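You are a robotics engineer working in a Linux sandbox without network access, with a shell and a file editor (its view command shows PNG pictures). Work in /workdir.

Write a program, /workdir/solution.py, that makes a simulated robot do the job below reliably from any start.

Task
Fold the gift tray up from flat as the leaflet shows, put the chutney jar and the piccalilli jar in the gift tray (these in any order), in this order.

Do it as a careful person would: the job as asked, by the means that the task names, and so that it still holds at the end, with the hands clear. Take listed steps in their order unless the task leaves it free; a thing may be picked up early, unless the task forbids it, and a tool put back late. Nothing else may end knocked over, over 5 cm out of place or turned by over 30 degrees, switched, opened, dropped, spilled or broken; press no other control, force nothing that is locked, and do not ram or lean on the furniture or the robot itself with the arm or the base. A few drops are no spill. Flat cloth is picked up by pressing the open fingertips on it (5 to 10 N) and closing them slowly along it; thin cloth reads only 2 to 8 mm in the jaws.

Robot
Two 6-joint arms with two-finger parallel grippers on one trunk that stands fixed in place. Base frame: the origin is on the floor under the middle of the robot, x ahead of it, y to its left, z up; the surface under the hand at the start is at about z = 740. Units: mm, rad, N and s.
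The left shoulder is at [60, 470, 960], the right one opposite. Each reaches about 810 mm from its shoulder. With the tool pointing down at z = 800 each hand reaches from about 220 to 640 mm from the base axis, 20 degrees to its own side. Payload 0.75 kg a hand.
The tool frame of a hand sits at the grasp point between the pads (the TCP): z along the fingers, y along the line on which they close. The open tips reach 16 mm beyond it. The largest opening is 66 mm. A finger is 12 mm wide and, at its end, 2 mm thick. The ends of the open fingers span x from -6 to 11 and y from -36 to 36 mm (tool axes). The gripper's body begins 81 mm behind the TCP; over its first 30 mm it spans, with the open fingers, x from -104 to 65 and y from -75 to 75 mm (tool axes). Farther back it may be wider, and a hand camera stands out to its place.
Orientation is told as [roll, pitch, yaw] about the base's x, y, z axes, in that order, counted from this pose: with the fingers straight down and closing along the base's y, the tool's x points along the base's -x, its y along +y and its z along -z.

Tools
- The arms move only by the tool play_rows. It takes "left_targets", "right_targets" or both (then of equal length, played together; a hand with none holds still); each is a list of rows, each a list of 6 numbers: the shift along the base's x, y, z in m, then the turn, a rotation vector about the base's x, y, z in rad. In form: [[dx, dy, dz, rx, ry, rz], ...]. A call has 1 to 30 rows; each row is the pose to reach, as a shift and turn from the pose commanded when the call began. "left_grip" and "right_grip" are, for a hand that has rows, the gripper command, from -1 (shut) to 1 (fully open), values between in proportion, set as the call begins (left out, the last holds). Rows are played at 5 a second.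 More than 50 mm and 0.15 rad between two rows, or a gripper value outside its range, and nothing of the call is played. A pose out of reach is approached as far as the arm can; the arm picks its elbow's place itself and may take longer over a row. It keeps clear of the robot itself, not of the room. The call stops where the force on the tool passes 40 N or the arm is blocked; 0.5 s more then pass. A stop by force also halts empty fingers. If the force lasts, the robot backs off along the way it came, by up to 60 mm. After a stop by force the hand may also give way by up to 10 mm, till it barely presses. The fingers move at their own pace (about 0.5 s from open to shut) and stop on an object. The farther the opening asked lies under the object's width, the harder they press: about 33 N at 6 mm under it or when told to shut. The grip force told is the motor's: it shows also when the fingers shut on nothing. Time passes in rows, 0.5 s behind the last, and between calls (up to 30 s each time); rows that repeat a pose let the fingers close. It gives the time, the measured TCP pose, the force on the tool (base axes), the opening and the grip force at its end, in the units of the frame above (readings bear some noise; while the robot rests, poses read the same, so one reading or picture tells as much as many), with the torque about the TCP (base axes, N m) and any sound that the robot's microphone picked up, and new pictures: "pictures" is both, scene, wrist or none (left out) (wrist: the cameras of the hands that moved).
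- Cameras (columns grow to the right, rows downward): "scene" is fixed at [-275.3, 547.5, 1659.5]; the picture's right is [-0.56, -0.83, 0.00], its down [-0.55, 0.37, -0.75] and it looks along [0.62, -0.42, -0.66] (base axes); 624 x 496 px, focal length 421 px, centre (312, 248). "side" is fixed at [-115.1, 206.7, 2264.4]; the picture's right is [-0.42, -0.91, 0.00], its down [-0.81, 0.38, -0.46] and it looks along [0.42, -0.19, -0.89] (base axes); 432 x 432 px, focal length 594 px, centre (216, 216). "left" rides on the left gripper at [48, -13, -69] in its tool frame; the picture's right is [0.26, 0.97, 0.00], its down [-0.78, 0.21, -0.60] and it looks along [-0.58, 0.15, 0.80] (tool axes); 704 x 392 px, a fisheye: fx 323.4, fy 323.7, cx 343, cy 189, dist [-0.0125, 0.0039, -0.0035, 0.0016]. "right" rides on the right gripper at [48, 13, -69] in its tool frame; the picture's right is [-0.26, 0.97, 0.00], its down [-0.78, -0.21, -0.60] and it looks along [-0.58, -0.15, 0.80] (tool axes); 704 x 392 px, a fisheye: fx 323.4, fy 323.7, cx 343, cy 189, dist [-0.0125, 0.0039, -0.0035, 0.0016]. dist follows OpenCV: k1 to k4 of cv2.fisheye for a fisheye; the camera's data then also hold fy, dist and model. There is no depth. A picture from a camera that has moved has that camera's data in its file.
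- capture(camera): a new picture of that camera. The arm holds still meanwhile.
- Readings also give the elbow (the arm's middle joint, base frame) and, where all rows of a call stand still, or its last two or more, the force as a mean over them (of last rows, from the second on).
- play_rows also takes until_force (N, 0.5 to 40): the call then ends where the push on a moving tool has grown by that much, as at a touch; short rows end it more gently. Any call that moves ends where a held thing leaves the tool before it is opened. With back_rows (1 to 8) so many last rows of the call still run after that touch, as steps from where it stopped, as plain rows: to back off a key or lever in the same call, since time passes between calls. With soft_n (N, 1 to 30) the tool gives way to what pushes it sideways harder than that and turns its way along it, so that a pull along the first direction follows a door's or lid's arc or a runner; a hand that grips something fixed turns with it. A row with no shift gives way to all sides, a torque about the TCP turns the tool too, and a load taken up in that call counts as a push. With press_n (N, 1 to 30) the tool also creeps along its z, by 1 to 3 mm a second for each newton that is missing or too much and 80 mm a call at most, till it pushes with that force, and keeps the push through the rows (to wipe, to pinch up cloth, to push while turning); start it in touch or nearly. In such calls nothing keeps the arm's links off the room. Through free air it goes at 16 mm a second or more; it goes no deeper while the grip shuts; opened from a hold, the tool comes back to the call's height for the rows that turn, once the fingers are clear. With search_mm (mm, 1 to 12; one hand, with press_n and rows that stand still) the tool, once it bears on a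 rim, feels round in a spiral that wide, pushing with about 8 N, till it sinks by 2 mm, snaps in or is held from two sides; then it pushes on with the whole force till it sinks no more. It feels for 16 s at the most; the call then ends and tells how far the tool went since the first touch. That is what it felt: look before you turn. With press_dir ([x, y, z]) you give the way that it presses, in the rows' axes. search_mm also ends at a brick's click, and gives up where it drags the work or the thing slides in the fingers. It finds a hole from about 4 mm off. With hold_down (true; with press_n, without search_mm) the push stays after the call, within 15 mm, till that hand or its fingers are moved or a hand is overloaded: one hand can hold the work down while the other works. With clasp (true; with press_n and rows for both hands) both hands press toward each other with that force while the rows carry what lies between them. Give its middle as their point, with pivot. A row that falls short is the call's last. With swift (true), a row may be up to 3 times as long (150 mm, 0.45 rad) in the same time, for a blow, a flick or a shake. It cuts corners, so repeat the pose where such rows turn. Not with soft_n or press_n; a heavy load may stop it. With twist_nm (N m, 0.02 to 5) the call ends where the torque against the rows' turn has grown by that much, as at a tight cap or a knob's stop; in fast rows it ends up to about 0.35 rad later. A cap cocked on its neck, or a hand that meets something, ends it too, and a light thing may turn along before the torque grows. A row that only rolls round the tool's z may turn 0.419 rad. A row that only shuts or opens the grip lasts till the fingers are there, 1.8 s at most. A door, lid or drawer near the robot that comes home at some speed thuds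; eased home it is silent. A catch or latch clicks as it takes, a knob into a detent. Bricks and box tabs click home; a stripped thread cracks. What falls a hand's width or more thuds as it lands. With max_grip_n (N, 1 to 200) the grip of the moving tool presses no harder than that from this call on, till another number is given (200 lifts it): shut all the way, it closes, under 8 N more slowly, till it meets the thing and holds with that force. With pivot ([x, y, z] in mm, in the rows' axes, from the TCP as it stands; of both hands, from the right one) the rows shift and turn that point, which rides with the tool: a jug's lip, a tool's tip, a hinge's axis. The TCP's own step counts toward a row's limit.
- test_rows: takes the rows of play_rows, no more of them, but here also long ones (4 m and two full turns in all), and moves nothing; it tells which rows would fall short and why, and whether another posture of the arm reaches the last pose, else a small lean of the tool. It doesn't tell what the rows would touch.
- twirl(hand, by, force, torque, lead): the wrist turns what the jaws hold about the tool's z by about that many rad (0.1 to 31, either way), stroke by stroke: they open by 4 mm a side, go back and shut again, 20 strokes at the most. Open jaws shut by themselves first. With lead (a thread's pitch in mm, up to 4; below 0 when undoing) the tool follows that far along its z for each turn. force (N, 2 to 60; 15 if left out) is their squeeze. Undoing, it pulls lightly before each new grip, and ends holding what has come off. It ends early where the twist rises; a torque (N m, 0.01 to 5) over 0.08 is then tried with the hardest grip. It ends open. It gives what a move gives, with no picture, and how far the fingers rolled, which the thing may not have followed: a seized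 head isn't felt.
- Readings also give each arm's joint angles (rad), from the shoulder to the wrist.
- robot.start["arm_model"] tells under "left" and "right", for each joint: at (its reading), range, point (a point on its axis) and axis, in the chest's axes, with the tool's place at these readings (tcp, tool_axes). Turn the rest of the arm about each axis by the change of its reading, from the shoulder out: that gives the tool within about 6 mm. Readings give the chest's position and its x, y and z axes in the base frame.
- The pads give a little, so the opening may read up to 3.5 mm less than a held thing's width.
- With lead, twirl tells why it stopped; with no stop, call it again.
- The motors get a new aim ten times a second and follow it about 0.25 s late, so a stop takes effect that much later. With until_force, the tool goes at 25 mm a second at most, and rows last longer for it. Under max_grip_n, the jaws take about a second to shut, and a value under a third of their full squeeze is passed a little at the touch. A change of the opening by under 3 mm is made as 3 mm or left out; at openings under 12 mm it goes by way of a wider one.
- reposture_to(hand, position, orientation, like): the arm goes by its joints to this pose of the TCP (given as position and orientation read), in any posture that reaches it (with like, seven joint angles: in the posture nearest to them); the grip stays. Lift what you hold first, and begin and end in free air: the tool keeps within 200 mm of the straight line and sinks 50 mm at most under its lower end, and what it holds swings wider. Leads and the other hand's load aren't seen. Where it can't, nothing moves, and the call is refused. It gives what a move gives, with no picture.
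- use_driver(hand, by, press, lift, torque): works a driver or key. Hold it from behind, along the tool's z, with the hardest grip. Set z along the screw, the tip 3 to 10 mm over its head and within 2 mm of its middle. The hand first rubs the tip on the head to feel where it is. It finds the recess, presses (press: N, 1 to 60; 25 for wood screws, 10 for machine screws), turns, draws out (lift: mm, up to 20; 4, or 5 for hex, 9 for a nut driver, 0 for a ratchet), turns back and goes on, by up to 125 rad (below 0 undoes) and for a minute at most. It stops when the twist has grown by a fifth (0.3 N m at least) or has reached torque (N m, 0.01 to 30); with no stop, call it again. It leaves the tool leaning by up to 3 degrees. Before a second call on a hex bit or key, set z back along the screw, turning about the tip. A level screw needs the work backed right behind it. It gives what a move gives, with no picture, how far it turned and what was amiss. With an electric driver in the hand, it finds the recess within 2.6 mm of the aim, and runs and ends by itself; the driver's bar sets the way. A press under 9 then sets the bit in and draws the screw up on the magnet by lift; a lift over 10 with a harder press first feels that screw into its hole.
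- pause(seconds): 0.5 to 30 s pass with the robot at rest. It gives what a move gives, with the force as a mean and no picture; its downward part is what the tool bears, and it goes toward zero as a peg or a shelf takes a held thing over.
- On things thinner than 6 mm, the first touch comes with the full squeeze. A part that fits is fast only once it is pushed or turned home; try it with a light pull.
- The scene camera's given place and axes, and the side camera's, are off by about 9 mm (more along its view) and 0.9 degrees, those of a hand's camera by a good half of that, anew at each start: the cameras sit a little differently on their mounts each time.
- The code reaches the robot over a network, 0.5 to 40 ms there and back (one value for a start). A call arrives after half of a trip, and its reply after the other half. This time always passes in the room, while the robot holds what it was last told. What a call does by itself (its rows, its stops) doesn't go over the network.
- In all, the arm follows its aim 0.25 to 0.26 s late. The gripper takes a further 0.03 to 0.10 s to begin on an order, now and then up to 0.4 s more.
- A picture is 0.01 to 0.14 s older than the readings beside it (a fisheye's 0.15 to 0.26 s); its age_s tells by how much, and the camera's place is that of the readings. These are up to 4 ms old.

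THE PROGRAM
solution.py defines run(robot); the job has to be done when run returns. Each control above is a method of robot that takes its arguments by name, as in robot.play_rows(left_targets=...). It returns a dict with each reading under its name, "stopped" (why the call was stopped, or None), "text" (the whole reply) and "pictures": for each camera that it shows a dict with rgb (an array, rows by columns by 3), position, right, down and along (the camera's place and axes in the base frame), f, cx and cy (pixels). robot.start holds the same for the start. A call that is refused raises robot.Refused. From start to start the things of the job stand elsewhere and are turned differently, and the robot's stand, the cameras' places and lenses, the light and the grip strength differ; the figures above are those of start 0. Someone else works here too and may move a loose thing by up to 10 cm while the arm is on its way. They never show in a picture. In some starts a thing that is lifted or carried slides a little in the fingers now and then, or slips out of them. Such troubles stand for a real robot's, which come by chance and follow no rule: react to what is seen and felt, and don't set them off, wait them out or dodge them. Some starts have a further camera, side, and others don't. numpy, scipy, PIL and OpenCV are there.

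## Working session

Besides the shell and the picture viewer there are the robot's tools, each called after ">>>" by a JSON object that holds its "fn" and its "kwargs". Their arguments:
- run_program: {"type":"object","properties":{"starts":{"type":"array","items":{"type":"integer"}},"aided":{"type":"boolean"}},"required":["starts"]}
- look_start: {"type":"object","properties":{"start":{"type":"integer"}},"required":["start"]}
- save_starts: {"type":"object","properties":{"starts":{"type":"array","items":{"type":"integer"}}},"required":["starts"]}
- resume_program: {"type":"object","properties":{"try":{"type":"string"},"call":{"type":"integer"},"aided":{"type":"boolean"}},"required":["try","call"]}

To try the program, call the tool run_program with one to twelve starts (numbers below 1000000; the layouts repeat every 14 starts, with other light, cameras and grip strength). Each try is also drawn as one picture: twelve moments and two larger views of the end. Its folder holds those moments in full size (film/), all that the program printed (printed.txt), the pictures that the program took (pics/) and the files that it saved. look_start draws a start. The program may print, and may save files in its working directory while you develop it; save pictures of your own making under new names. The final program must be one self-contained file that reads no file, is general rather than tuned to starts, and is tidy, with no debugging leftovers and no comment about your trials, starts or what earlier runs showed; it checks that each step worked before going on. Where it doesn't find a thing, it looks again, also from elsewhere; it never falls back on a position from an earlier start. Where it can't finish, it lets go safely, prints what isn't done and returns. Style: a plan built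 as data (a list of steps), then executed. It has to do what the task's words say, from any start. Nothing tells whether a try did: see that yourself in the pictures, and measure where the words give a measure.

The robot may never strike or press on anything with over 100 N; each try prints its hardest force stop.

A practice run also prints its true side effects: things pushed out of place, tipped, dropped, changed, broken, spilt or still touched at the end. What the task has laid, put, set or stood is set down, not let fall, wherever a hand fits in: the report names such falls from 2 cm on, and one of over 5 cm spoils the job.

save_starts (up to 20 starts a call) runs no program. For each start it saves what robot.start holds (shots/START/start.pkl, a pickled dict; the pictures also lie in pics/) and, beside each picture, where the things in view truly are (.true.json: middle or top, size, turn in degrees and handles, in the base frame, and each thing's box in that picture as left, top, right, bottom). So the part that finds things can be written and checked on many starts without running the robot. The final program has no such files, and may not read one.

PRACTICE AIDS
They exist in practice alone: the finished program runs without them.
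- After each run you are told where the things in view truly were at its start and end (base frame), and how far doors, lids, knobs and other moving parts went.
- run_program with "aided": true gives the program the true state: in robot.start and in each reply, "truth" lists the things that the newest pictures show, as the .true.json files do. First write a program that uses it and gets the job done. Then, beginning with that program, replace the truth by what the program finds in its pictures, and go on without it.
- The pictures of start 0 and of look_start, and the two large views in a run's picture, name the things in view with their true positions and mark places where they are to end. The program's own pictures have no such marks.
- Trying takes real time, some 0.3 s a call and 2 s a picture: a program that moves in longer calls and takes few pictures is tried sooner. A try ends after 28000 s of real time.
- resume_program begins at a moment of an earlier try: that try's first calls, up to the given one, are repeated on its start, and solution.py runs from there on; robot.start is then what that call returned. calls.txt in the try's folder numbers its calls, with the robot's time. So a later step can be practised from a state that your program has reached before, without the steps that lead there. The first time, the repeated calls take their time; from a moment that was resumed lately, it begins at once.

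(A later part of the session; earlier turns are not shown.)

>>> {"fn": "run_program", "kwargs": {"starts": [150,151,152,153,154,155,156,157,158,159,160,161]}}

```text
start 150: the program ran to its end; ended at 622 s after 275 calls; force stops 0; side effects: none; picture: runs/059_start150/film.png
truly, at the start (base frame, mm): gift tray middle [372.0, -108.0, 741.0], turned -106.0 degrees; chutney jar middle [372.0, 233.0, 762.0], turned 124.0 degrees; gift tray inside top [376.0, -109.0, 742.0], turned -106.0 degrees; piccalilli jar middle [422.0, -309.0, 762.0], turned -175.0 degrees; gift tray right back ear middle [420.0, -234.0, 741.0], turned to -0.0 degrees (shut 90.0, open 0.0); gift tray right outer wall middle [342.0, -216.0, 741.0], turned to 0.0 degrees (shut 90.0, open 0.0); gift tray right wall top middle [334.0, -243.0, 741.0], turned to -0.0 degrees (shut 90.0, open 0.0); gift tray right inner wall middle [326.0, -270.0, 741.0], turned to -0.0 degrees (shut 90.0, open 0.0); gift tray left front ear middle [324.0, 17.0, 741.0], turned to -0.0 degrees (shut 90.0, open 0.0); gift tray left inner wall middle [417.0, 54.0, 741.0], turned to -0.0 degrees (shut 90.0, open 0.0); gift tray left wall top middle [410.0, 27.0, 741.0], turned to -0.0 degrees (shut 90.0, open 0.0); gift tray left outer wall middle [402.0, 0.0, 741.0], turned to 0.0 degrees (shut 90.0, open 0.0); gift tray right front ear middle [265.0, -190.0, 741.0], turned to -0.0 degrees (shut 90.0, open 0.0); gift tray back wall middle [451.0, -131.0, 741.0], turned to -0.0 degrees (shut 90.0, open 0.0); gift tray front wall middle [293.0, -86.0, 741.0], turned to -0.0 degrees (shut 90.0, open 0.0); gift tray left back ear middle [478.0, -26.0, 741.0], turned to 0.0 degrees (shut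 90.0, open 0.0)
truly, at the end (base frame, mm): gift tray middle [380.0, -5.0, 741.0], turned 90.0 degrees; chutney jar middle [380.0, 30.0, 764.0], turned 42.0 degrees; gift tray inside top [376.0, -5.0, 742.0], turned 90.0 degrees; piccalilli jar middle [378.0, -36.0, 764.0], turned -90.0 degrees; gift tray left wall top middle [380.0, -88.0, 793.0], turned to 89.2 degrees (shut 90.0, open 0.0); gift tray right wall top middle [380.0, 79.0, 793.0], turned to 89.4 degrees (shut 90.0, open 0.0); gift tray left outer wall middle [380.0, -91.0, 767.0], turned to 89.5 degrees (shut 90.0, open 0.0); gift tray right outer wall middle [379.0, 81.0, 767.0], turned to 89.5 degrees (shut 90.0, open 0.0); gift tray left inner wall middle [380.0, -86.0, 767.0], turned to 90.9 degrees (shut 90.0, open 0.0); gift tray left back ear middle [349.0, -88.0, 766.0], turned to 89.5 degrees (shut 90.0, open 0.0); gift tray right inner wall middle [380.0, 77.0, 767.0], turned to 91.0 degrees (shut 90.0, open 0.0); gift tray right back ear middle [348.0, 79.0, 766.0], turned to 89.5 degrees (shut 90.0, open 0.0); gift tray left front ear middle [412.0, -88.0, 766.0], turned to 89.5 degrees (shut 90.0, open 0.0); gift tray right front ear middle [411.0, 79.0, 766.0], turned to 89.5 degrees (shut 90.0, open 0.0); gift tray back wall middle [324.0, -5.0, 767.0], turned to 89.3 degrees (shut 90.0, open 0.0); gift tray front wall middle [436.0, -4.0, 767.0], turned to 89.3 degrees (shut 90.0, open 0.0)
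truly, parts that move: gift tray right back ear turns from 90 (shut) to 0 (open) degrees: -0 at the start, -22.9 to 155.9 on the way, 89.5 at the end; gift tray right outer wall turns from 90 (shut) to 0 (open) degrees: 0 at the start, -0.2 to 90.5 on the way, 89.5 at the end; gift tray right wall top turns from 90 (shut) to 0 (open) degrees: -0 at the start, -0 to 103.5 on the way, 89.4 at the end; gift tray right inner wall turns from 90 (shut) to 0 (open) degrees: -0 at the start, -0.3 to 105.2 on the way, 91 at the end; gift tray left front ear turns from 90 (shut) to 0 (open) degrees: -0 at the start, -27.7 to 156.8 on the way, 89.5 at the end; gift tray left inner wall turns from 90 (shut) to 0 (open) degrees: -0 at the start, -0.7 to 100.5 on the way, 90.9 at the end; gift tray left wall top turns from 90 (shut) to 0 (open) degrees: -0 at the start, -0.1 to 103.5 on the way, 89.2 at the end; gift tray left outer wall turns from 90 (shut) to 0 (open) degrees: 0 at the start, -0.2 to 90.6 on the way, 89.5 at the end
find the flat tray
find the jars
clear the left jar out of the way
clear the right jar out of the way
  the jar is no longer under the hand
clear the right jar out of the way
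turn a long wall to the right hand
turn a long wall to the right hand
lift the edge of the long wall on the right
lift the edge of the long wall on the right
raise the long wall on the right
turn a long wall to the left hand
lift the edge of the long wall on the left
lift the edge of the long wall on the left
raise the long wall on the left
turn the tray's ends to the hands
lift the edge of the flap on the right
lift the edge of the flap on the left
fold in the ears on the right
fold in the ears on the left
square the long walls
lift the end on the right
lift the end on the left
roll over and lock the end on the right
roll over and lock the end on the left
put the left jar in the tray
put the right jar in the tray
The tray is folded and holds both jars.

start 151: the program ran to its end; ended at 609 s after 257 calls; force stops 0; side effects: none; picture: runs/059_start151/film.png
truly, at the start (base frame, mm): gift tray middle [401.0, -32.0, 741.0], turned 16.0 degrees; chutney jar middle [456.0, 213.0, 762.0], turned 161.0 degrees; gift tray inside top [400.0, -28.0, 742.0], turned 16.0 degrees; piccalilli jar middle [236.0, -280.0, 762.0], turned -87.0 degrees; gift tray left front ear middle [320.0, -139.0, 741.0], turned to -0.0 degrees (shut 90.0, open 0.0); gift tray back wall middle [379.0, 47.0, 741.0], turned to -0.0 degrees (shut 90.0, open 0.0); gift tray left outer wall middle [294.0, -63.0, 741.0], turned to 0.0 degrees (shut 90.0, open 0.0); gift tray left back ear middle [276.0, 16.0, 741.0], turned to 0.0 degrees (shut 90.0, open 0.0); gift tray left wall top middle [267.0, -71.0, 741.0], turned to -0.0 degrees (shut 90.0, open 0.0); gift tray left inner wall middle [240.0, -78.0, 741.0], turned to -0.0 degrees (shut 90.0, open 0.0);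 gift tray front wall middle [424.0, -111.0, 741.0], turned to -0.0 degrees (shut 90.0, open 0.0); gift tray right back ear middle [483.0, 76.0, 741.0], turned to -0.0 degrees (shut 90.0, open 0.0); gift tray right outer wall middle [509.0, -1.0, 741.0], turned to 0.0 degrees (shut 90.0, open 0.0); gift tray right front ear middle [527.0, -79.0, 741.0], turned to -0.0 degrees (shut 90.0, open 0.0); gift tray right wall top middle [536.0, 7.0, 741.0], turned to -0.0 degrees (shut 90.0, open 0.0); gift tray right inner wall middle [563.0, 15.0, 741.0], turned to -0.0 degrees (shut 90.0, open 0.0)
truly, at the end (base frame, mm): gift tray middle [376.0, -2.0, 741.0], turned -90.0 degrees; chutney jar middle [376.0, 31.0, 764.0], turned 80.0 degrees; gift tray inside top [380.0, -2.0, 742.0], turned -90.0 degrees; piccalilli jar middle [373.0, -38.0, 764.0], turned -179.0 degrees; gift tray right wall top middle [376.0, -86.0, 793.0], turned to 89.4 degrees (shut 90.0, open 0.0); gift tray left wall top middle [377.0, 81.0, 793.0], turned to 89.7 degrees (shut 90.0, open 0.0); gift tray right outer wall middle [376.0, -88.0, 767.0], turned to 89.5 degrees (shut 90.0, open 0.0); gift tray right inner wall middle [376.0, -84.0, 767.0], turned to 90.7 degrees (shut 90.0, open 0.0); gift tray left outer wall middle [377.0, 84.0, 767.0], turned to 89.5 degrees (shut 90.0, open 0.0); gift tray right front ear middle [344.0, -86.0, 766.0], turned to 89.5 degrees (shut 90.0, open 0.0); gift tray right back ear middle [408.0, -86.0, 766.0], turned to 89.5 degrees (shut 90.0, open 0.0); gift tray left inner wall middle [377.0, 79.0, 767.0], turned to 90.7 degrees (shut 90.0, open 0.0); gift tray left front ear middle [345.0, 81.0, 766.0], turned to 89.5 degrees (shut 90.0, open 0.0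); gift tray left back ear middle [408.0, 81.0, 766.0], turned to 89.5 degrees (shut 90.0, open 0.0); gift tray front wall middle [320.0, -2.0, 767.0], turned to 89.0 degrees (shut 90.0, open 0.0); gift tray back wall middle [433.0, -3.0, 767.0], turned to 89.3 degrees (shut 90.0, open 0.0)
truly, parts that move: gift tray left front ear turns from 90 (shut) to 0 (open) degrees: -0 at the start, -23.9 to 158.7 on the way, 89.5 at the end; gift tray back wall turns from 90 (shut) to 0 (open) degrees: -0 at the start, -0.1 to 148.4 on the way, 89.3 at the end; gift tray left outer wall turns from 90 (shut) to 0 (open) degrees: 0 at the start, -0.2 to 90.6 on the way, 89.5 at the end; gift tray left back ear turns from 90 (shut) to 0 (open) degrees: 0 at the start, -26.7 to 158 on the way, 89.5 at the end; gift tray left wall top turns from 90 (shut) to 0 (open) degrees: -0 at the start, -0 to 101.1 on the way, 89.7 at the end; gift tray left inner wall turns from 90 (shut) to 0 (open) degrees: -0 at the start, -0.7 to 107.6 on the way, 90.7 at the end; gift tray front wall turns from 90 (shut) to 0 (open) degrees: -0 at the start, -0.1 to 147.5 on the way, 89 at the end; gift tray right back ear turns from 90 (shut) to 0 (open) degrees: -0 at the start, -26.7 to 159 on the way, 89.5 at the end
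find the flat tray
find the jars
clear the left jar out of the way
turn a long wall to the right hand
lift the edge of the long wall on the right
raise the long wall on the right
turn a long wall to the left hand
lift the edge of the long wall on the left
lift the edge of the long wall on the left
raise the long wall on the left
turn the tray's ends to the hands
lift the edge of the flap on the right
lift the edge of the flap on the left
lift the edge of the flap on the left
fold in the ears on the right
fold in the ears on the left
square the long walls
lift the end on the right
lift the end on the left
roll over and lock the end on the right
roll over and lock the end on the left
put the left jar in the tray
put the right jar in the tray
  the jar is no longer under the hand
put the right jar in the tray
The tray is folded and holds both jars.

start 152: the program ran to its end; ended at 702 s after 311 calls; force stops 0; side effects: none; picture: runs/059_start152/film.png
truly, at the start (base frame, mm): gift tray middle [429.0, -76.0, 741.0], turned 133.0 degrees; chutney jar middle [446.0, 249.0, 762.0], turned 146.0 degrees; gift tray inside top [426.0, -78.0, 742.0], turned 133.0 degrees; piccalilli jar middle [391.0, -287.0, 762.0], turned -11.0 degrees; gift tray right inner wall middle [314.0, 47.0, 741.0], turned to -0.0 degrees (shut 90.0, open 0.0); gift tray right wall top middle [333.0, 27.0, 741.0], turned to -0.0 degrees (shut 90.0, open 0.0); gift tray right front ear middle [414.0, 58.0, 741.0], turned to -0.0 degrees (shut 90.0, open 0.0); gift tray right outer wall middle [352.0, 6.0, 741.0], turned to 0.0 degrees (shut 90.0, open 0.0); gift tray back wall middle [369.0, -132.0, 741.0], turned to -0.0 degrees (shut 90.0, open 0.0); gift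 tray left back ear middle [443.0, -209.0, 741.0], turned to 0.0 degrees (shut 90.0, open 0.0); gift tray right back ear middle [296.0, -52.0, 741.0], turned to -0.0 degrees (shut 90.0, open 0.0); gift tray left outer wall middle [505.0, -158.0, 741.0], turned to 0.0 degrees (shut 90.0, open 0.0); gift tray front wall middle [489.0, -20.0, 741.0], turned to -0.0 degrees (shut 90.0, open 0.0); gift tray left wall top middle [524.0, -178.0, 741.0], turned to -0.0 degrees (shut 90.0, open 0.0); gift tray left inner wall middle [543.0, -199.0, 741.0], turned to -0.0 degrees (shut 90.0, open 0.0); gift tray left front ear middle [561.0, -100.0, 741.0], turned to -0.0 degrees (shut 90.0, open 0.0)
truly, at the end (base frame, mm): gift tray middle [377.0, -10.0, 741.0], turned 89.0 degrees; chutney jar middle [377.0, 25.0, 764.0], turned 62.0 degrees; gift tray inside top [373.0, -9.0, 742.0], turned 89.0 degrees; piccalilli jar middle [372.0, -47.0, 764.0], turned 69.0 degrees; gift tray left wall top middle [376.0, -93.0, 793.0], turned to 88.4 degrees (shut 90.0, open 0.0); gift tray right wall top middle [378.0, 74.0, 793.0], turned to 88.0 degrees (shut 90.0, open 0.0); gift tray left outer wall middle [376.0, -96.0, 767.0], turned to 89.5 degrees (shut 90.0, open 0.0); gift tray left inner wall middle [376.0, -91.0, 768.0], turned to 91.7 degrees (shut 90.0, open 0.0); gift tray left back ear middle [345.0, -93.0, 766.0], turned to 89.5 degrees (shut 90.0, open 0.0); gift tray left front ear middle [408.0, -93.0, 766.0], turned to 89.5 degrees (shut 90.0, open 0.0); gift tray right outer wall middle [378.0, 77.0, 767.0], turned to 89.5 degrees (shut 90.0, open 0.0); gift tray right inner wall middle [378.0, 72.0, 768.0], turned to 92.4 degrees (shut 90.0, open 0.0); gift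 tray right back ear middle [346.0, 74.0, 766.0], turned to 89.5 degrees (shut 90.0, open 0.0); gift tray right front ear middle [410.0, 74.0, 766.0], turned to 89.5 degrees (shut 90.0, open 0.0); gift tray back wall middle [321.0, -9.0, 767.0], turned to 89.3 degrees (shut 90.0, open 0.0); gift tray front wall middle [433.0, -10.0, 767.0], turned to 89.4 degrees (shut 90.0, open 0.0)
truly, parts that move: gift tray right inner wall turns from 90 (shut) to 0 (open) degrees: -0 at the start, -0 to 107.2 on the way, 92.4 at the end; gift tray right wall top turns from 90 (shut) to 0 (open) degrees: -0 at the start, -0 to 103.3 on the way, 88 at the end; gift tray right front ear turns from 90 (shut) to 0 (open) degrees: -0 at the start, -25.2 to 154.6 on the way, 89.5 at the end; gift tray right outer wall turns from 90 (shut) to 0 (open) degrees: 0 at the start, -0.2 to 90.5 on the way, 89.5 at the end; gift tray back wall turns from 90 (shut) to 0 (open) degrees: -0 at the start, -0.1 to 150.5 on the way, 89.3 at the end; gift tray left back ear turns from 90 (shut) to 0 (open) degrees: 0 at the start, -30.2 to 157.3 on the way, 89.5 at the end; gift tray right back ear turns from 90 (shut) to 0 (open) degrees: -0 at the start, -30.2 to 157.4 on the way, 89.5 at the end; gift tray left outer wall turns from 90 (shut) to 0 (open) degrees: 0 at the start, -0.2 to 90.6 on the way, 89.5 at the end
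find the flat tray
find the jars
clear the left jar out of the way
clear the right jar out of the way
turn a long wall to the right hand
turn a long wall to the right hand
turn a long wall to the right hand
turn a long wall to the right hand
turn a long wall to the right hand
turn a long wall to the right hand
lift the edge of the long wall on the right
lift the edge of the long wall on the right
raise the long wall on the right
turn a long wall to the left hand
lift the edge of the long wall on the left
lift the edge of the long wall on the left
lift the edge of the long wall on the left
lift the edge of the long wall on the left
raise the long wall on the left
turn the tray's ends to the hands
lift the edge of the flap on the right
lift the edge of the flap on the left
lift the edge of the flap on the left
fold in the ears on the right
fold in the ears on the left
square the long walls
lift the end on the right
lift the end on the left
roll over and lock the end on the right
roll over and lock the end on the left
put the left jar in the tray
put the right jar in the tray
The tray is folded and holds both jars.

start 153: the program ran to its end; ended at 594 s after 257 calls; force stops 0; side effects: none; picture: runs/059_start153/film.png
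truly, at the start (base frame, mm): gift tray middle [499.0, 17.0, 741.0], turned -71.0 degrees; chutney jar middle [514.0, 251.0, 762.0], turned -79.0 degrees; gift tray inside top [503.0, 18.0, 742.0], turned -71.0 degrees; piccalilli jar middle [313.0, -286.0, 762.0], turned -16.0 degrees; gift tray right front ear middle [458.0, -111.0, 741.0], turned to -0.0 degrees (shut 90.0, open 0.0); gift tray front wall middle [421.0, -9.0, 741.0], turned to -0.0 degrees (shut 90.0, open 0.0); gift tray right wall top middle [544.0, -116.0, 741.0], turned to -0.0 degrees (shut 90.0, open 0.0); gift tray right outer wall middle [535.0, -89.0, 741.0], turned to 0.0 degrees (shut 90.0, open 0.0); gift tray right inner wall middle [553.0, -142.0, 741.0], turned to -0.0 degrees (shut 90.0, open 0.0); gift tray left inner wall middle [445.0, 176.0, 741.0], turned to -0.0 degrees (shut 90.0, open 0.0); gift tray left wall top middle [454.0, 150.0, 741.0], turned to -0.0 degrees (shut 90.0, open 0.0); gift tray left front ear middle [388.0, 94.0, 741.0], turned to -0.0 degrees (shut 90.0, open 0.0); gift tray left outer wall middle [463.0, 123.0, 741.0], turned to 0.0 degrees (shut 90.0, open 0.0); gift tray right back ear middle [610.0, -59.0, 741.0], turned to -0.0 degrees (shut 90.0, open 0.0); gift tray left back ear middle [541.0, 145.0, 741.0], turned to 0.0 degrees (shut 90.0, open 0.0); gift tray back wall middle [577.0, 43.0, 741.0], turned to -0.0 degrees (shut 90.0, open 0.0)
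truly, at the end (base frame, mm): gift tray middle [375.0, 0.0, 741.0], turned 91.0 degrees; chutney jar middle [372.0, 33.0, 764.0], turned -161.0 degrees; gift tray inside top [371.0, 0.0, 742.0], turned 91.0 degrees; piccalilli jar middle [374.0, -35.0, 764.0], turned 65.0 degrees; gift tray left wall top middle [376.0, -84.0, 793.0], turned to 90.2 degrees (shut 90.0, open 0.0); gift tray right wall top middle [374.0, 84.0, 793.0], turned to 90.0 degrees (shut 90.0, open 0.0); gift tray left outer wall middle [376.0, -86.0, 767.0], turned to 89.5 degrees (shut 90.0, open 0.0); gift tray right outer wall middle [374.0, 86.0, 767.0], turned to 89.5 degrees (shut 90.0, open 0.0); gift tray left inner wall middle [376.0, -81.0, 767.0], turned to 89.9 degrees (shut 90.0, open 0.0); gift tray right inner wall middle [374.0, 81.0, 767.0], turned to 90.4 degrees (shut 90.0, open 0.0); gift tray left back ear middle [344.0, -84.0, 766.0], turned to 89.5 degrees (shut 90.0, open 0.0); gift tray left front ear middle [408.0, -83.0, 766.0], turned to 89.5 degrees (shut 90.0, open 0.0); gift tray right back ear middle [342.0, 83.0, 766.0], turned to 89.5 degrees (shut 90.0, open 0.0); gift tray right front ear middle [406.0, 84.0, 766.0], turned to 89.5 degrees (shut 90.0, open 0.0); gift tray back wall middle [319.0, -1.0, 767.0], turned to 89.3 degrees (shut 90.0, open 0.0); gift tray front wall middle [431.0, 1.0, 767.0], turned to 89.3 degrees (shut 90.0, open 0.0)
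truly, parts that move: gift tray right front ear turns from 90 (shut) to 0 (open) degrees: -0 at the start, -26.1 to 157.6 on the way, 89.5 at the end; gift tray front wall turns from 90 (shut) to 0 (open) degrees: -0 at the start, -0.1 to 148.2 on the way, 89.3 at the end; gift tray right wall top turns from 90 (shut) to 0 (open) degrees: -0 at the start, -0 to 103.5 on the way, 90 at the end; gift tray right outer wall turns from 90 (shut) to 0 (open) degrees: 0 at the start, -0.2 to 90.6 on the way, 89.5 at the end; gift tray right inner wall turns from 90 (shut) to 0 (open) degrees: -0 at the start, -0 to 106.8 on the way, 90.4 at the end; gift tray left inner wall turns from 90 (shut) to 0 (open) degrees: -0 at the start, -0.6 to 106.6 on the way, 89.9 at the end; gift tray left wall top turns from 90 (shut) to 0 (open) degrees: -0 at the start, -0 to 101.5 on the way, 90.2 at the end; gift tray left front ear turns from 90 (shut) to 0 (open) degrees: -0 at the start, -26.1 to 156.9 on the way, 89.5 at the end
find the flat tray
find the jars
clear the left jar out of the way
clear the right jar out of the way
turn a long wall to the right hand
turn a long wall to the right hand
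turn a long wall to the right hand
lift the edge of the long wall on the right
raise the long wall on the right
turn a long wall to the left hand
lift the edge of the long wall on the left
raise the long wall on the left
turn the tray's ends to the hands
lift the edge of the flap on the right
lift the edge of the flap on the left
fold in the ears on the right
fold in the ears on the left
square the long walls
lift the end on the right
lift the end on the left
roll over and lock the end on the right
roll over and lock the end on the left
put the left jar in the tray
put the right jar in the tray
The tray is folded and holds both jars.

start 154: the program ran to its end; ended at 617 s after 265 calls; force stops 0; side effects: none; picture: runs/059_start154/film.png
truly, at the start (base frame, mm): gift tray middle [451.0, -65.0, 741.0], turned 98.0 degrees; chutney jar middle [680.0, 243.0, 762.0], turned 179.0 degrees; gift tray inside top [447.0, -65.0, 742.0], turned 98.0 degrees; piccalilli jar middle [333.0, -403.0, 762.0], turned -117.0 degrees; gift tray left back ear middle [385.0, -182.0, 741.0], turned to 0.0 degrees (shut 90.0, open 0.0); gift tray back wall middle [370.0, -76.0, 741.0], turned to -0.0 degrees (shut 90.0, open 0.0); gift tray left outer wall middle [466.0, -176.0, 741.0], turned to 0.0 degrees (shut 90.0, open 0.0); gift tray left wall top middle [469.0, -204.0, 741.0], turned to -0.0 degrees (shut 90.0, open 0.0); gift tray left inner wall middle [473.0, -232.0, 741.0], turned to -0.0 degrees (shut 90.0, open 0.0); gift tray right back ear middle [357.0, 32.0, 741.0], turned to -0.0 degrees (shut 90.0, open 0.0); gift tray left front ear middle [545.0, -161.0, 741.0], turned to -0.0 degrees (shut 90.0, open 0.0); gift tray front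 wall middle [532.0, -54.0, 741.0], turned to -0.0 degrees (shut 90.0, open 0.0); gift tray right outer wall middle [436.0, 46.0, 741.0], turned to 0.0 degrees (shut 90.0, open 0.0); gift tray right wall top middle [433.0, 74.0, 741.0], turned to -0.0 degrees (shut 90.0, open 0.0)
truly, at the end (base frame, mm): gift tray middle [379.0, -3.0, 741.0], turned -90.0 degrees; chutney jar middle [378.0, 35.0, 764.0], turned 94.0 degrees; gift tray inside top [383.0, -3.0, 742.0], turned -90.0 degrees; piccalilli jar middle [377.0, -37.0, 764.0], turned -42.0 degrees; gift tray right wall top middle [378.0, -86.0, 793.0], turned to 89.8 degrees (shut 90.0, open 0.0); gift tray left wall top middle [379.0, 81.0, 793.0], turned to 89.9 degrees (shut 90.0, open 0.0); gift tray right outer wall middle [378.0, -89.0, 767.0], turned to 89.5 degrees (shut 90.0, open 0.0); gift tray right inner wall middle [378.0, -84.0, 767.0], turned to 90.2 degrees (shut 90.0, open 0.0); gift tray right back ear middle [410.0, -86.0, 766.0], turned to 89.5 degrees (shut 90.0, open 0.0); gift tray right front ear middle [347.0, -86.0, 766.0], turned to 89.5 degrees (shut 90.0, open 0.0); gift tray left outer wall middle [379.0, 83.0, 767.0], turned to 89.5 degrees (shut 90.0, open 0.0); gift tray left inner wall middle [379.0, 79.0, 767.0], turned to 90.5 degrees (shut 90.0, open 0.0); gift tray left front ear middle [347.0, 81.0, 766.0], turned to 89.5 degrees (shut 90.0, open 0.0); gift tray left back ear middle [411.0, 81.0, 766.0], turned to 89.5 degrees (shut 90.0, open 0.0); gift tray back wall middle [435.0, -3.0, 767.0], turned to 89.3 degrees (shut 90.0, open 0.0); gift tray front wall middle [322.0, -2.0, 767.0], turned to 89.4 degrees (shut 90.0, open 0.0)
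truly, parts that move: gift tray left back ear turns from 90 (shut) to 0 (open) degrees: 0 at the start, -32.9 to 156.2 on the way, 89.5 at the end; gift tray back wall turns from 90 (shut) to 0 (open) degrees: -0 at the start, -0 to 151 on the way, 89.3 at the end; gift tray left outer wall turns from 90 (shut) to 0 (open) degrees: 0 at the start, -0.2 to 90.5 on the way, 89.5 at the end; gift tray left wall top turns from 90 (shut) to 0 (open) degrees: -0 at the start, -0 to 103.4 on the way, 89.9 at the end; gift tray left inner wall turns from 90 (shut) to 0 (open) degrees: -0 at the start, -0.3 to 106.8 on the way, 90.5 at the end; gift tray right back ear turns from 90 (shut) to 0 (open) degrees: -0 at the start, -32.9 to 156.7 on the way, 89.5 at the end; gift tray left front ear turns from 90 (shut) to 0 (open) degrees: -0 at the start, -27.8 to 155.9 on the way, 89.5 at the end; gift tray front wall turns from 90 (shut) to 0 (open) degrees: -0 at the start, -0 to 150 on the way, 89.4 at the end
find the flat tray
find the jars
clear the left jar out of the way
turn a long wall to the right hand
turn a long wall to the right hand
lift the edge of the long wall on the right
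raise the long wall on the right
turn a long wall to the left hand
lift the edge of the long wall on the left
lift the edge of the long wall on the left
lift the edge of the long wall on the left
raise the long wall on the left
turn the tray's ends to the hands
lift the edge of the flap on the right
lift the edge of the flap on the left
lift the edge of the flap on the left
fold in the ears on the right
fold in the ears on the left
square the long walls
lift the end on the right
lift the end on the left
roll over and lock the end on the right
roll over and lock the end on the left
put the left jar in the tray
put the right jar in the tray
The tray is folded and holds both jars.

start 155: the program ran to its end; ended at 609 s after 270 calls; force stops 0; side effects: none; picture: runs/059_start155/film.png
truly, at the start (base frame, mm): gift tray middle [417.0, 4.0, 741.0], turned -123.0 degrees; chutney jar middle [358.0, 240.0, 762.0], turned -173.0 degrees; gift tray inside top [421.0, 2.0, 742.0], turned -123.0 degrees; piccalilli jar middle [450.0, -316.0, 762.0], turned 27.0 degrees; gift tray right back ear middle [426.0, -130.0, 741.0], turned to -0.0 degrees (shut 90.0, open 0.0); gift tray right wall top middle [341.0, -114.0, 741.0], turned to -0.0 degrees (shut 90.0, open 0.0); gift tray right inner wall middle [326.0, -137.0, 741.0], turned to -0.0 degrees (shut 90.0, open 0.0); gift tray right outer wall middle [356.0, -90.0, 741.0], turned to 0.0 degrees (shut 90.0, open 0.0); gift tray right front ear middle [291.0, -43.0, 741.0], turned to -0.0 degrees (shut 90.0, open 0.0); gift tray back wall middle [486.0, -41.0, 741.0], turned to -0.0 degrees (shut 90.0, open 0.0); gift tray front wall middle [348.0, 49.0, 741.0], turned to -0.0 degrees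 (shut 90.0, open 0.0); gift tray left back ear middle [544.0, 50.0, 741.0], turned to 0.0 degrees (shut 90.0, open 0.0); gift tray left front ear middle [409.0, 138.0, 741.0], turned to -0.0 degrees (shut 90.0, open 0.0); gift tray left outer wall middle [478.0, 98.0, 741.0], turned to 0.0 degrees (shut 90.0, open 0.0); gift tray left wall top middle [494.0, 121.0, 741.0], turned to -0.0 degrees (shut 90.0, open 0.0); gift tray left inner wall middle [509.0, 145.0, 741.0], turned to -0.0 degrees (shut 90.0, open 0.0)
truly, at the end (base frame, mm): gift tray middle [394.0, 1.0, 741.0], turned 88.0 degrees; chutney jar middle [396.0, 38.0, 764.0], turned 103.0 degrees; gift tray inside top [391.0, 1.0, 742.0], turned 88.0 degrees; piccalilli jar middle [393.0, -36.0, 764.0], turned 107.0 degrees; gift tray right wall top middle [397.0, 84.0, 793.0], turned to 89.2 degrees (shut 90.0, open 0.0); gift tray left wall top middle [392.0, -83.0, 793.0], turned to 90.2 degrees (shut 90.0, open 0.0); gift tray left outer wall middle [392.0, -85.0, 767.0], turned to 89.5 degrees (shut 90.0, open 0.0); gift tray right outer wall middle [397.0, 87.0, 767.0], turned to 89.5 degrees (shut 90.0, open 0.0); gift tray right back ear middle [366.0, 85.0, 765.0], turned to 89.5 degrees (shut 90.0, open 0.0); gift tray right inner wall middle [397.0, 82.0, 767.0], turned to 91.2 degrees (shut 90.0, open 0.0); gift tray left inner wall middle [392.0, -80.0, 767.0], turned to 89.0 degrees (shut 90.0, open 0.0); gift tray left back ear middle [360.0, -82.0, 765.0], turned to 89.5 degrees (shut 90.0, open 0.0); gift tray left front ear middle [423.0, -84.0, 766.0], turned to 89.5 degrees (shut 90.0, open 0.0); gift tray right front ear middle [429.0, 83.0, 766.0], turned to 89.5 degrees (shut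 90.0, open 0.0); gift tray back wall middle [338.0, 3.0, 767.0], turned to 89.7 degrees (shut 90.0, open 0.0); gift tray front wall middle [451.0, -1.0, 767.0], turned to 89.4 degrees (shut 90.0, open 0.0)
truly, parts that move: gift tray right back ear turns from 90 (shut) to 0 (open) degrees: -0 at the start, -31 to 162.3 on the way, 89.5 at the end; gift tray right wall top turns from 90 (shut) to 0 (open) degrees: -0 at the start, -0 to 103.5 on the way, 89.2 at the end; gift tray right inner wall turns from 90 (shut) to 0 (open) degrees: -0 at the start, -0.3 to 107 on the way, 91.2 at the end; gift tray right outer wall turns from 90 (shut) to 0 (open) degrees: 0 at the start, -0.2 to 90.6 on the way, 89.5 at the end; gift tray right front ear turns from 90 (shut) to 0 (open) degrees: -0 at the start, -24.9 to 156.2 on the way, 89.5 at the end; gift tray back wall turns from 90 (shut) to 0 (open) degrees: -0 at the start, -0 to 150.6 on the way, 89.7 at the end; gift tray front wall turns from 90 (shut) to 0 (open) degrees: -0 at the start, -0.1 to 147.8 on the way, 89.4 at the end; gift tray left back ear turns from 90 (shut) to 0 (open) degrees: 0 at the start, -31 to 161.4 on the way, 89.5 at the end
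find the flat tray
find the jars
clear the left jar out of the way
clear the right jar out of the way
turn a long wall to the right hand
turn a long wall to the right hand
lift the edge of the long wall on the right
raise the long wall on the right
turn a long wall to the left hand
lift the edge of the long wall on the left
raise the long wall on the left
turn the tray's ends to the hands
lift the edge of the flap on the right
lift the edge of the flap on the right
lift the edge of the flap on the left
fold in the ears on the right
fold in the ears on the left
square the long walls
lift the end on the right
lift the end on the left
roll over and lock the end on the right
roll over and lock the end on the left
put the left jar in the tray
put the right jar in the tray
The tray is folded and holds both jars.

start 156: the program ran to its end; ended at 641 s after 280 calls; force stops 0; side effects: none; picture: runs/059_start156/film.png
truly, at the start (base frame, mm): gift tray middle [474.0, 33.0, 741.0], turned 91.0 degrees; chutney jar middle [283.0, 237.0, 762.0], turned -19.0 degrees; gift tray inside top [470.0, 33.0, 742.0], turned 91.0 degrees; piccalilli jar middle [439.0, -322.0, 762.0], turned -104.0 degrees; gift tray right back ear middle [391.0, 139.0, 741.0], turned to -0.0 degrees (shut 90.0, open 0.0); gift tray back wall middle [392.0, 32.0, 741.0], turned to -0.0 degrees (shut 90.0, open 0.0); gift tray right outer wall middle [471.0, 145.0, 741.0], turned to 0.0 degrees (shut 90.0, open 0.0); gift tray left back ear middle [395.0, -76.0, 741.0], turned to 0.0 degrees (shut 90.0, open 0.0); gift tray left inner wall middle [477.0, -135.0, 741.0], turned to -0.0 degrees (shut 90.0, open 0.0); gift tray right wall top middle [471.0, 174.0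, 741.0], turned to -0.0 degrees (shut 90.0, open 0.0); gift tray right inner wall middle [470.0, 201.0, 741.0], turned to -0.0 degrees (shut 90.0, open 0.0); gift tray left wall top middle [477.0, -107.0, 741.0], turned to -0.0 degrees (shut 90.0, open 0.0); gift tray left outer wall middle [476.0, -79.0, 741.0], turned to 0.0 degrees (shut 90.0, open 0.0); gift tray right front ear middle [552.0, 143.0, 741.0], turned to -0.0 degrees (shut 90.0, open 0.0); gift tray left front ear middle [556.0, -73.0, 741.0], turned to -0.0 degrees (shut 90.0, open 0.0); gift tray front wall middle [556.0, 35.0, 741.0], turned to -0.0 degrees (shut 90.0, open 0.0)
truly, at the end (base frame, mm): gift tray middle [383.0, 1.0, 741.0], turned -89.0 degrees; chutney jar middle [384.0, 33.0, 764.0], turned -98.0 degrees; gift tray inside top [387.0, 1.0, 742.0], turned -89.0 degrees; piccalilli jar middle [381.0, -33.0, 764.0], turned -23.0 degrees; gift tray left wall top middle [382.0, 85.0, 793.0], turned to 89.0 degrees (shut 90.0, open 0.0); gift tray right wall top middle [385.0, -83.0, 793.0], turned to 88.8 degrees (shut 90.0, open 0.0); gift tray right outer wall middle [385.0, -85.0, 767.0], turned to 89.5 degrees (shut 90.0, open 0.0); gift tray left outer wall middle [382.0, 87.0, 767.0], turned to 89.5 degrees (shut 90.0, open 0.0); gift tray right inner wall middle [385.0, -80.0, 767.0], turned to 91.2 degrees (shut 90.0, open 0.0); gift tray left inner wall middle [382.0, 82.0, 767.0], turned to 91.4 degrees (shut 90.0, open 0.0); gift tray right front ear middle [353.0, -83.0, 766.0], turned to 89.5 degrees (shut 90.0, open 0.0); gift tray left front ear middle [350.0, 84.0, 766.0], turned to 89.5 degrees (shut 90.0, open 0.0); gift tray left back ear middle [414.0, 85.0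, 766.0], turned to 89.5 degrees (shut 90.0, open 0.0); gift tray right back ear middle [417.0, -82.0, 766.0], turned to 89.5 degrees (shut 90.0, open 0.0); gift tray front wall middle [327.0, 0.0, 767.0], turned to 89.3 degrees (shut 90.0, open 0.0); gift tray back wall middle [440.0, 2.0, 767.0], turned to 89.3 degrees (shut 90.0, open 0.0)
truly, parts that move: gift tray right back ear turns from 90 (shut) to 0 (open) degrees: -0 at the start, -25.7 to 157.8 on the way, 89.5 at the end; gift tray back wall turns from 90 (shut) to 0 (open) degrees: -0 at the start, -0 to 148.1 on the way, 89.3 at the end; gift tray right outer wall turns from 90 (shut) to 0 (open) degrees: 0 at the start, -0.2 to 90.6 on the way, 89.5 at the end; gift tray left back ear turns from 90 (shut) to 0 (open) degrees: 0 at the start, -25.7 to 158.6 on the way, 89.5 at the end; gift tray left inner wall turns from 90 (shut) to 0 (open) degrees: -0 at the start, -0.3 to 106.4 on the way, 91.4 at the end; gift tray right wall top turns from 90 (shut) to 0 (open) degrees: -0 at the start, -0.1 to 103 on the way, 88.8 at the end; gift tray right inner wall turns from 90 (shut) to 0 (open) degrees: -0 at the start, -0.4 to 100.7 on the way, 91.2 at the end; gift tray left wall top turns from 90 (shut) to 0 (open) degrees: -0 at the start, -0 to 103 on the way, 89 at the end
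find the flat tray
find the jars
clear the left jar out of the way
clear the right jar out of the way
turn a long wall to the right hand
turn a long wall to the right hand
lift the edge of the long wall on the right
lift the edge of the long wall on the right
lift the edge of the long wall on the right
raise the long wall on the right
turn a long wall to the left hand
lift the edge of the long wall on the left
lift the edge of the long wall on the left
lift the edge of the long wall on the left
raise the long wall on the left
turn the tray's ends to the hands
lift the edge of the flap on the right
lift the edge of the flap on the left
fold in the ears on the right
fold in the ears on the left
square the long walls
lift the end on the right
lift the end on the left
roll over and lock the end on the right
roll over and lock the end on the left
put the left jar in the tray
put the right jar in the tray
The tray is folded and holds both jars.

start 157: the program ran to its end; ended at 599 s after 264 calls; force stops 2, the hardest at 40 N; side effects: none; picture: runs/059_start157/film.png
truly, at the start (base frame, mm): gift tray middle [434.0, 49.0, 741.0], turned 111.0 degrees; chutney jar middle [289.0, 323.0, 762.0], turned 83.0 degrees; gift tray inside top [430.0, 48.0, 742.0], turned 111.0 degrees; piccalilli jar middle [427.0, -315.0, 762.0], turned -78.0 degrees; gift tray right inner wall middle [374.0, 206.0, 741.0], turned to -0.0 degrees (shut 90.0, open 0.0); gift tray right wall top middle [384.0, 180.0, 741.0], turned to -0.0 degrees (shut 90.0, open 0.0); gift tray right outer wall middle [394.0, 154.0, 741.0], turned to 0.0 degrees (shut 90.0, open 0.0); gift tray right back ear middle [320.0, 121.0, 741.0], turned to -0.0 degrees (shut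 90.0, open 0.0); gift tray left back ear middle [397.0, -80.0, 741.0], turned to 0.0 degrees (shut 90.0, open 0.0); gift tray back wall middle [357.0, 20.0, 741.0], turned to -0.0 degrees (shut 90.0, open 0.0); gift tray right front ear middle [471.0, 178.0, 741.0], turned to -0.0 degrees (shut 90.0, open 0.0); gift tray left outer wall middle [473.0, -56.0, 741.0], turned to 0.0 degrees (shut 90.0, open 0.0); gift tray left wall top middle [484.0, -82.0, 741.0], turned to -0.0 degrees (shut 90.0, open 0.0); gift tray front wall middle [510.0, 78.0, 741.0], turned to -0.0 degrees (shut 90.0, open 0.0); gift tray left inner wall middle [493.0, -108.0, 741.0], turned to -0.0 degrees (shut 90.0, open 0.0); gift tray left front ear middle [547.0, -23.0, 741.0], turned to -0.0 degrees (shut 90.0, open 0.0)
truly, at the end (base frame, mm): gift tray middle [374.0, -7.0, 741.0], turned -89.0 degrees; chutney jar middle [371.0, 26.0, 764.0], turned 26.0 degrees; gift tray inside top [378.0, -7.0, 742.0], turned -89.0 degrees; piccalilli jar middle [375.0, -41.0, 764.0], turned 4.0 degrees; gift tray right wall top middle [375.0, -91.0, 793.0], turned to 89.5 degrees (shut 90.0, open 0.0); gift tray left wall top middle [373.0, 77.0, 793.0], turned to 90.0 degrees (shut 90.0, open 0.0); gift tray right outer wall middle [375.0, -93.0, 767.0], turned to 89.5 degrees (shut 90.0, open 0.0); gift tray right inner wall middle [375.0, -88.0, 767.0], turned to 90.6 degrees (shut 90.0, open 0.0); gift tray left outer wall middle [373.0, 79.0, 767.0], turned to 89.5 degrees (shut 90.0, open 0.0); gift tray right back ear middle [407.0, -90.0, 765.0], turned to 89.5 degrees (shut 90.0, open 0.0); gift tray left inner wall middle [373.0, 74.0, 767.0], turned to 90.4 degrees (shut 90.0,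 open 0.0); gift tray left front ear middle [341.0, 76.0, 766.0], turned to 89.5 degrees (shut 90.0, open 0.0); gift tray left back ear middle [404.0, 77.0, 765.0], turned to 89.5 degrees (shut 90.0, open 0.0); gift tray front wall middle [318.0, -8.0, 767.0], turned to 89.4 degrees (shut 90.0, open 0.0); gift tray back wall middle [430.0, -6.0, 767.0], turned to 90.5 degrees (shut 90.0, open 0.0)
truly, parts that move: gift tray right inner wall turns from 90 (shut) to 0 (open) degrees: -0 at the start, -0.5 to 104.4 on the way, 90.6 at the end; gift tray right wall top turns from 90 (shut) to 0 (open) degrees: -0 at the start, -0 to 103.2 on the way, 89.5 at the end; gift tray right outer wall turns from 90 (shut) to 0 (open) degrees: 0 at the start, -0.2 to 90.6 on the way, 89.5 at the end; gift tray right back ear turns from 90 (shut) to 0 (open) degrees: -0 at the start, -32.4 to 155.4 on the way, 89.5 at the end; gift tray left back ear turns from 90 (shut) to 0 (open) degrees: 0 at the start, -32.4 to 159.5 on the way, 89.5 at the end; gift tray back wall turns from 90 (shut) to 0 (open) degrees: -0 at the start, -0 to 150.9 on the way, 90.5 at the end; gift tray right front ear turns from 90 (shut) to 0 (open) degrees: -0 at the start, -21.3 to 160.2 on the way, 89.5 at the end; gift tray left outer wall turns from 90 (shut) to 0 (open) degrees: 0 at the start, -0.2 to 90.6 on the way, 89.5 at the end
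find the flat tray
find the jars
clear the right jar out of the way
turn a long wall to the right hand
turn a long wall to the right hand
  stopped in row 7 (left hand): the force on the tool passed its limit at 40 N (the readings are from after the stop); the commanded pose is now the measured one
turn a long wall to the right hand
lift the edge of the long wall on the right
lift the edge of the long wall on the right
  stopped in row 3 (right hand): the force on the tool passed its limit at 40 N (the readings are from after the stop); the commanded pose is now the measured one
lift the edge of the long wall on the right
raise the long wall on the right
turn a long wall to the left hand
lift the edge of the long wall on the left
raise the long wall on the left
turn the tray's ends to the hands
lift the edge of the flap on the right
lift the edge of the flap on the left
fold in the ears on the right
fold in the ears on the left
square the long walls
lift the end on the right
lift the end on the left
roll over and lock the end on the right
roll over and lock the end on the left
put the left jar in the tray
put the right jar in the tray
The tray is folded and holds both jars.

start 158: the program ran to its end; ended at 670 s after 293 calls; force stops 1, the hardest at 40 N; side effects: none; picture: runs/059_start158/film.png
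truly, at the start (base frame, mm): gift tray middle [349.0, -135.0, 741.0], turned 5.0 degrees; chutney jar middle [310.0, 237.0, 762.0], turned -15.0 degrees; gift tray inside top [349.0, -131.0, 742.0], turned 5.0 degrees; piccalilli jar middle [361.0, -379.0, 762.0], turned -94.0 degrees; gift tray back wall middle [342.0, -53.0, 741.0], turned to -0.0 degrees (shut 90.0, open 0.0); gift tray left back ear middle [235.0, -65.0, 741.0], turned to 0.0 degrees (shut 90.0, open 0.0); gift tray right back ear middle [449.0, -45.0, 741.0], turned to -0.0 degrees (shut 90.0, open 0.0); gift tray front wall middle [357.0, -217.0, 741.0], turned to -0.0 degrees (shut 90.0, open 0.0); gift tray left outer wall middle [238.0, -145.0, 741.0], turned to 0.0 degrees (shut 90.0, open 0.0); gift tray right front ear middle [464.0, -205.0, 741.0], turned to -0.0 degrees (shut 90.0, open 0.0); gift tray left wall top middle [210.0, -148.0, 741.0], turned to -0.0 degrees (shut 90.0, open 0.0); gift tray left inner wall middle [182.0, -150.0, 741.0], turned to -0.0 degrees (shut 90.0, open 0.0); gift tray left front ear middle [249.0, -225.0, 741.0], turned to -0.0 degrees (shut 90.0, open 0.0); gift tray right outer wall middle [461.0, -125.0, 741.0], turned to 0.0 degrees (shut 90.0, open 0.0); gift tray right wall top middle [489.0, -122.0, 741.0], turned to -0.0 degrees (shut 90.0, open 0.0); gift tray right inner wall middle [517.0, -120.0, 741.0], turned to -0.0 degrees (shut 90.0, open 0.0)
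truly, at the end (base frame, mm): gift tray middle [382.0, -6.0, 741.0], turned -90.0 degrees; chutney jar middle [381.0, 24.0, 764.0], turned -98.0 degrees; gift tray inside top [386.0, -6.0, 742.0], turned -90.0 degrees; piccalilli jar middle [381.0, -42.0, 764.0], turned -12.0 degrees; gift tray right wall top middle [382.0, -90.0, 793.0], turned to 88.6 degrees (shut 90.0, open 0.0); gift tray left wall top middle [381.0, 78.0, 793.0], turned to 88.9 degrees (shut 90.0, open 0.0); gift tray right outer wall middle [382.0, -92.0, 767.0], turned to 89.5 degrees (shut 90.0, open 0.0); gift tray left outer wall middle [381.0, 80.0, 767.0], turned to 89.5 degrees (shut 90.0, open 0.0); gift tray right inner wall middle [382.0, -87.0, 767.0], turned to 91.4 degrees (shut 90.0, open 0.0); gift tray right front ear middle [350.0, -90.0, 766.0], turned to 89.5 degrees (shut 90.0, open 0.0); gift tray left inner wall middle [381.0, 75.0, 767.0], turned to 91.5 degrees (shut 90.0, open 0.0); gift tray left front ear middle [349.0, 77.0, 766.0], turned to 89.5 degrees (shut 90.0, open 0.0); gift tray right back ear middle [414.0, -90.0, 766.0], turned to 89.5 degrees (shut 90.0, open 0.0); gift tray left back ear middle [413.0, 78.0, 766.0], turned to 89.5 degrees (shut 90.0, open 0.0); gift tray front wall middle [325.0, -6.0, 767.0], turned to 89.3 degrees (shut 90.0, open 0.0); gift tray back wall middle [438.0, -6.0, 767.0], turned to 89.3 degrees (shut 90.0, open 0.0)
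truly, parts that move: gift tray back wall turns from 90 (shut) to 0 (open) degrees: -0 at the start, -0.1 to 148.1 on the way, 89.3 at the end; gift tray left back ear turns from 90 (shut) to 0 (open) degrees: 0 at the start, -25.7 to 158.4 on the way, 89.5 at the end; gift tray right back ear turns from 90 (shut) to 0 (open) degrees: -0 at the start, -25.7 to 152.3 on the way, 89.5 at the end; gift tray front wall turns from 90 (shut) to 0 (open) degrees: -0 at the start, -0.1 to 147.9 on the way, 89.3 at the end; gift tray left outer wall turns from 90 (shut) to 0 (open) degrees: 0 at the start, -0.2 to 90.6 on the way, 89.5 at the end; gift tray right front ear turns from 90 (shut) to 0 (open) degrees: -0 at the start, -25.3 to 159.2 on the way, 89.5 at the end; gift tray left wall top turns from 90 (shut) to 0 (open) degrees: -0 at the start, -0 to 103.3 on the way, 88.9 at the end; gift tray left inner wall turns from 90 (shut) to 0 (open) degrees: -0 at the start, -0.3 to 108.7 on the way, 91.5 at the end
find the flat tray
find the jars
clear the left jar out of the way
clear the right jar out of the way
turn a long wall to the right hand
  stopped in row 3 (right hand): the force on the tool passed its limit at 40 N (the readings are from after the stop); the commanded pose is now the measured one
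turn a long wall to the right hand
lift the edge of the long wall on the right
lift the edge of the long wall on the right
lift the edge of the long wall on the right
lift the edge of the long wall on the right
raise the long wall on the right
turn a long wall to the left hand
lift the edge of the long wall on the left
raise the long wall on the left
turn the tray's ends to the hands
lift the edge of the flap on the right
lift the edge of the flap on the right
lift the edge of the flap on the right
lift the edge of the flap on the left
fold in the ears on the right
fold in the ears on the left
square the long walls
lift the end on the right
lift the end on the left
roll over and lock the end on the right
roll over and lock the end on the left
put the left jar in the tray
put the right jar in the tray
The tray is folded and holds both jars.

start 159: the program ran to its end; ended at 610 s after 270 calls; force stops 0; side effects: none; picture: runs/059_start159/film.png
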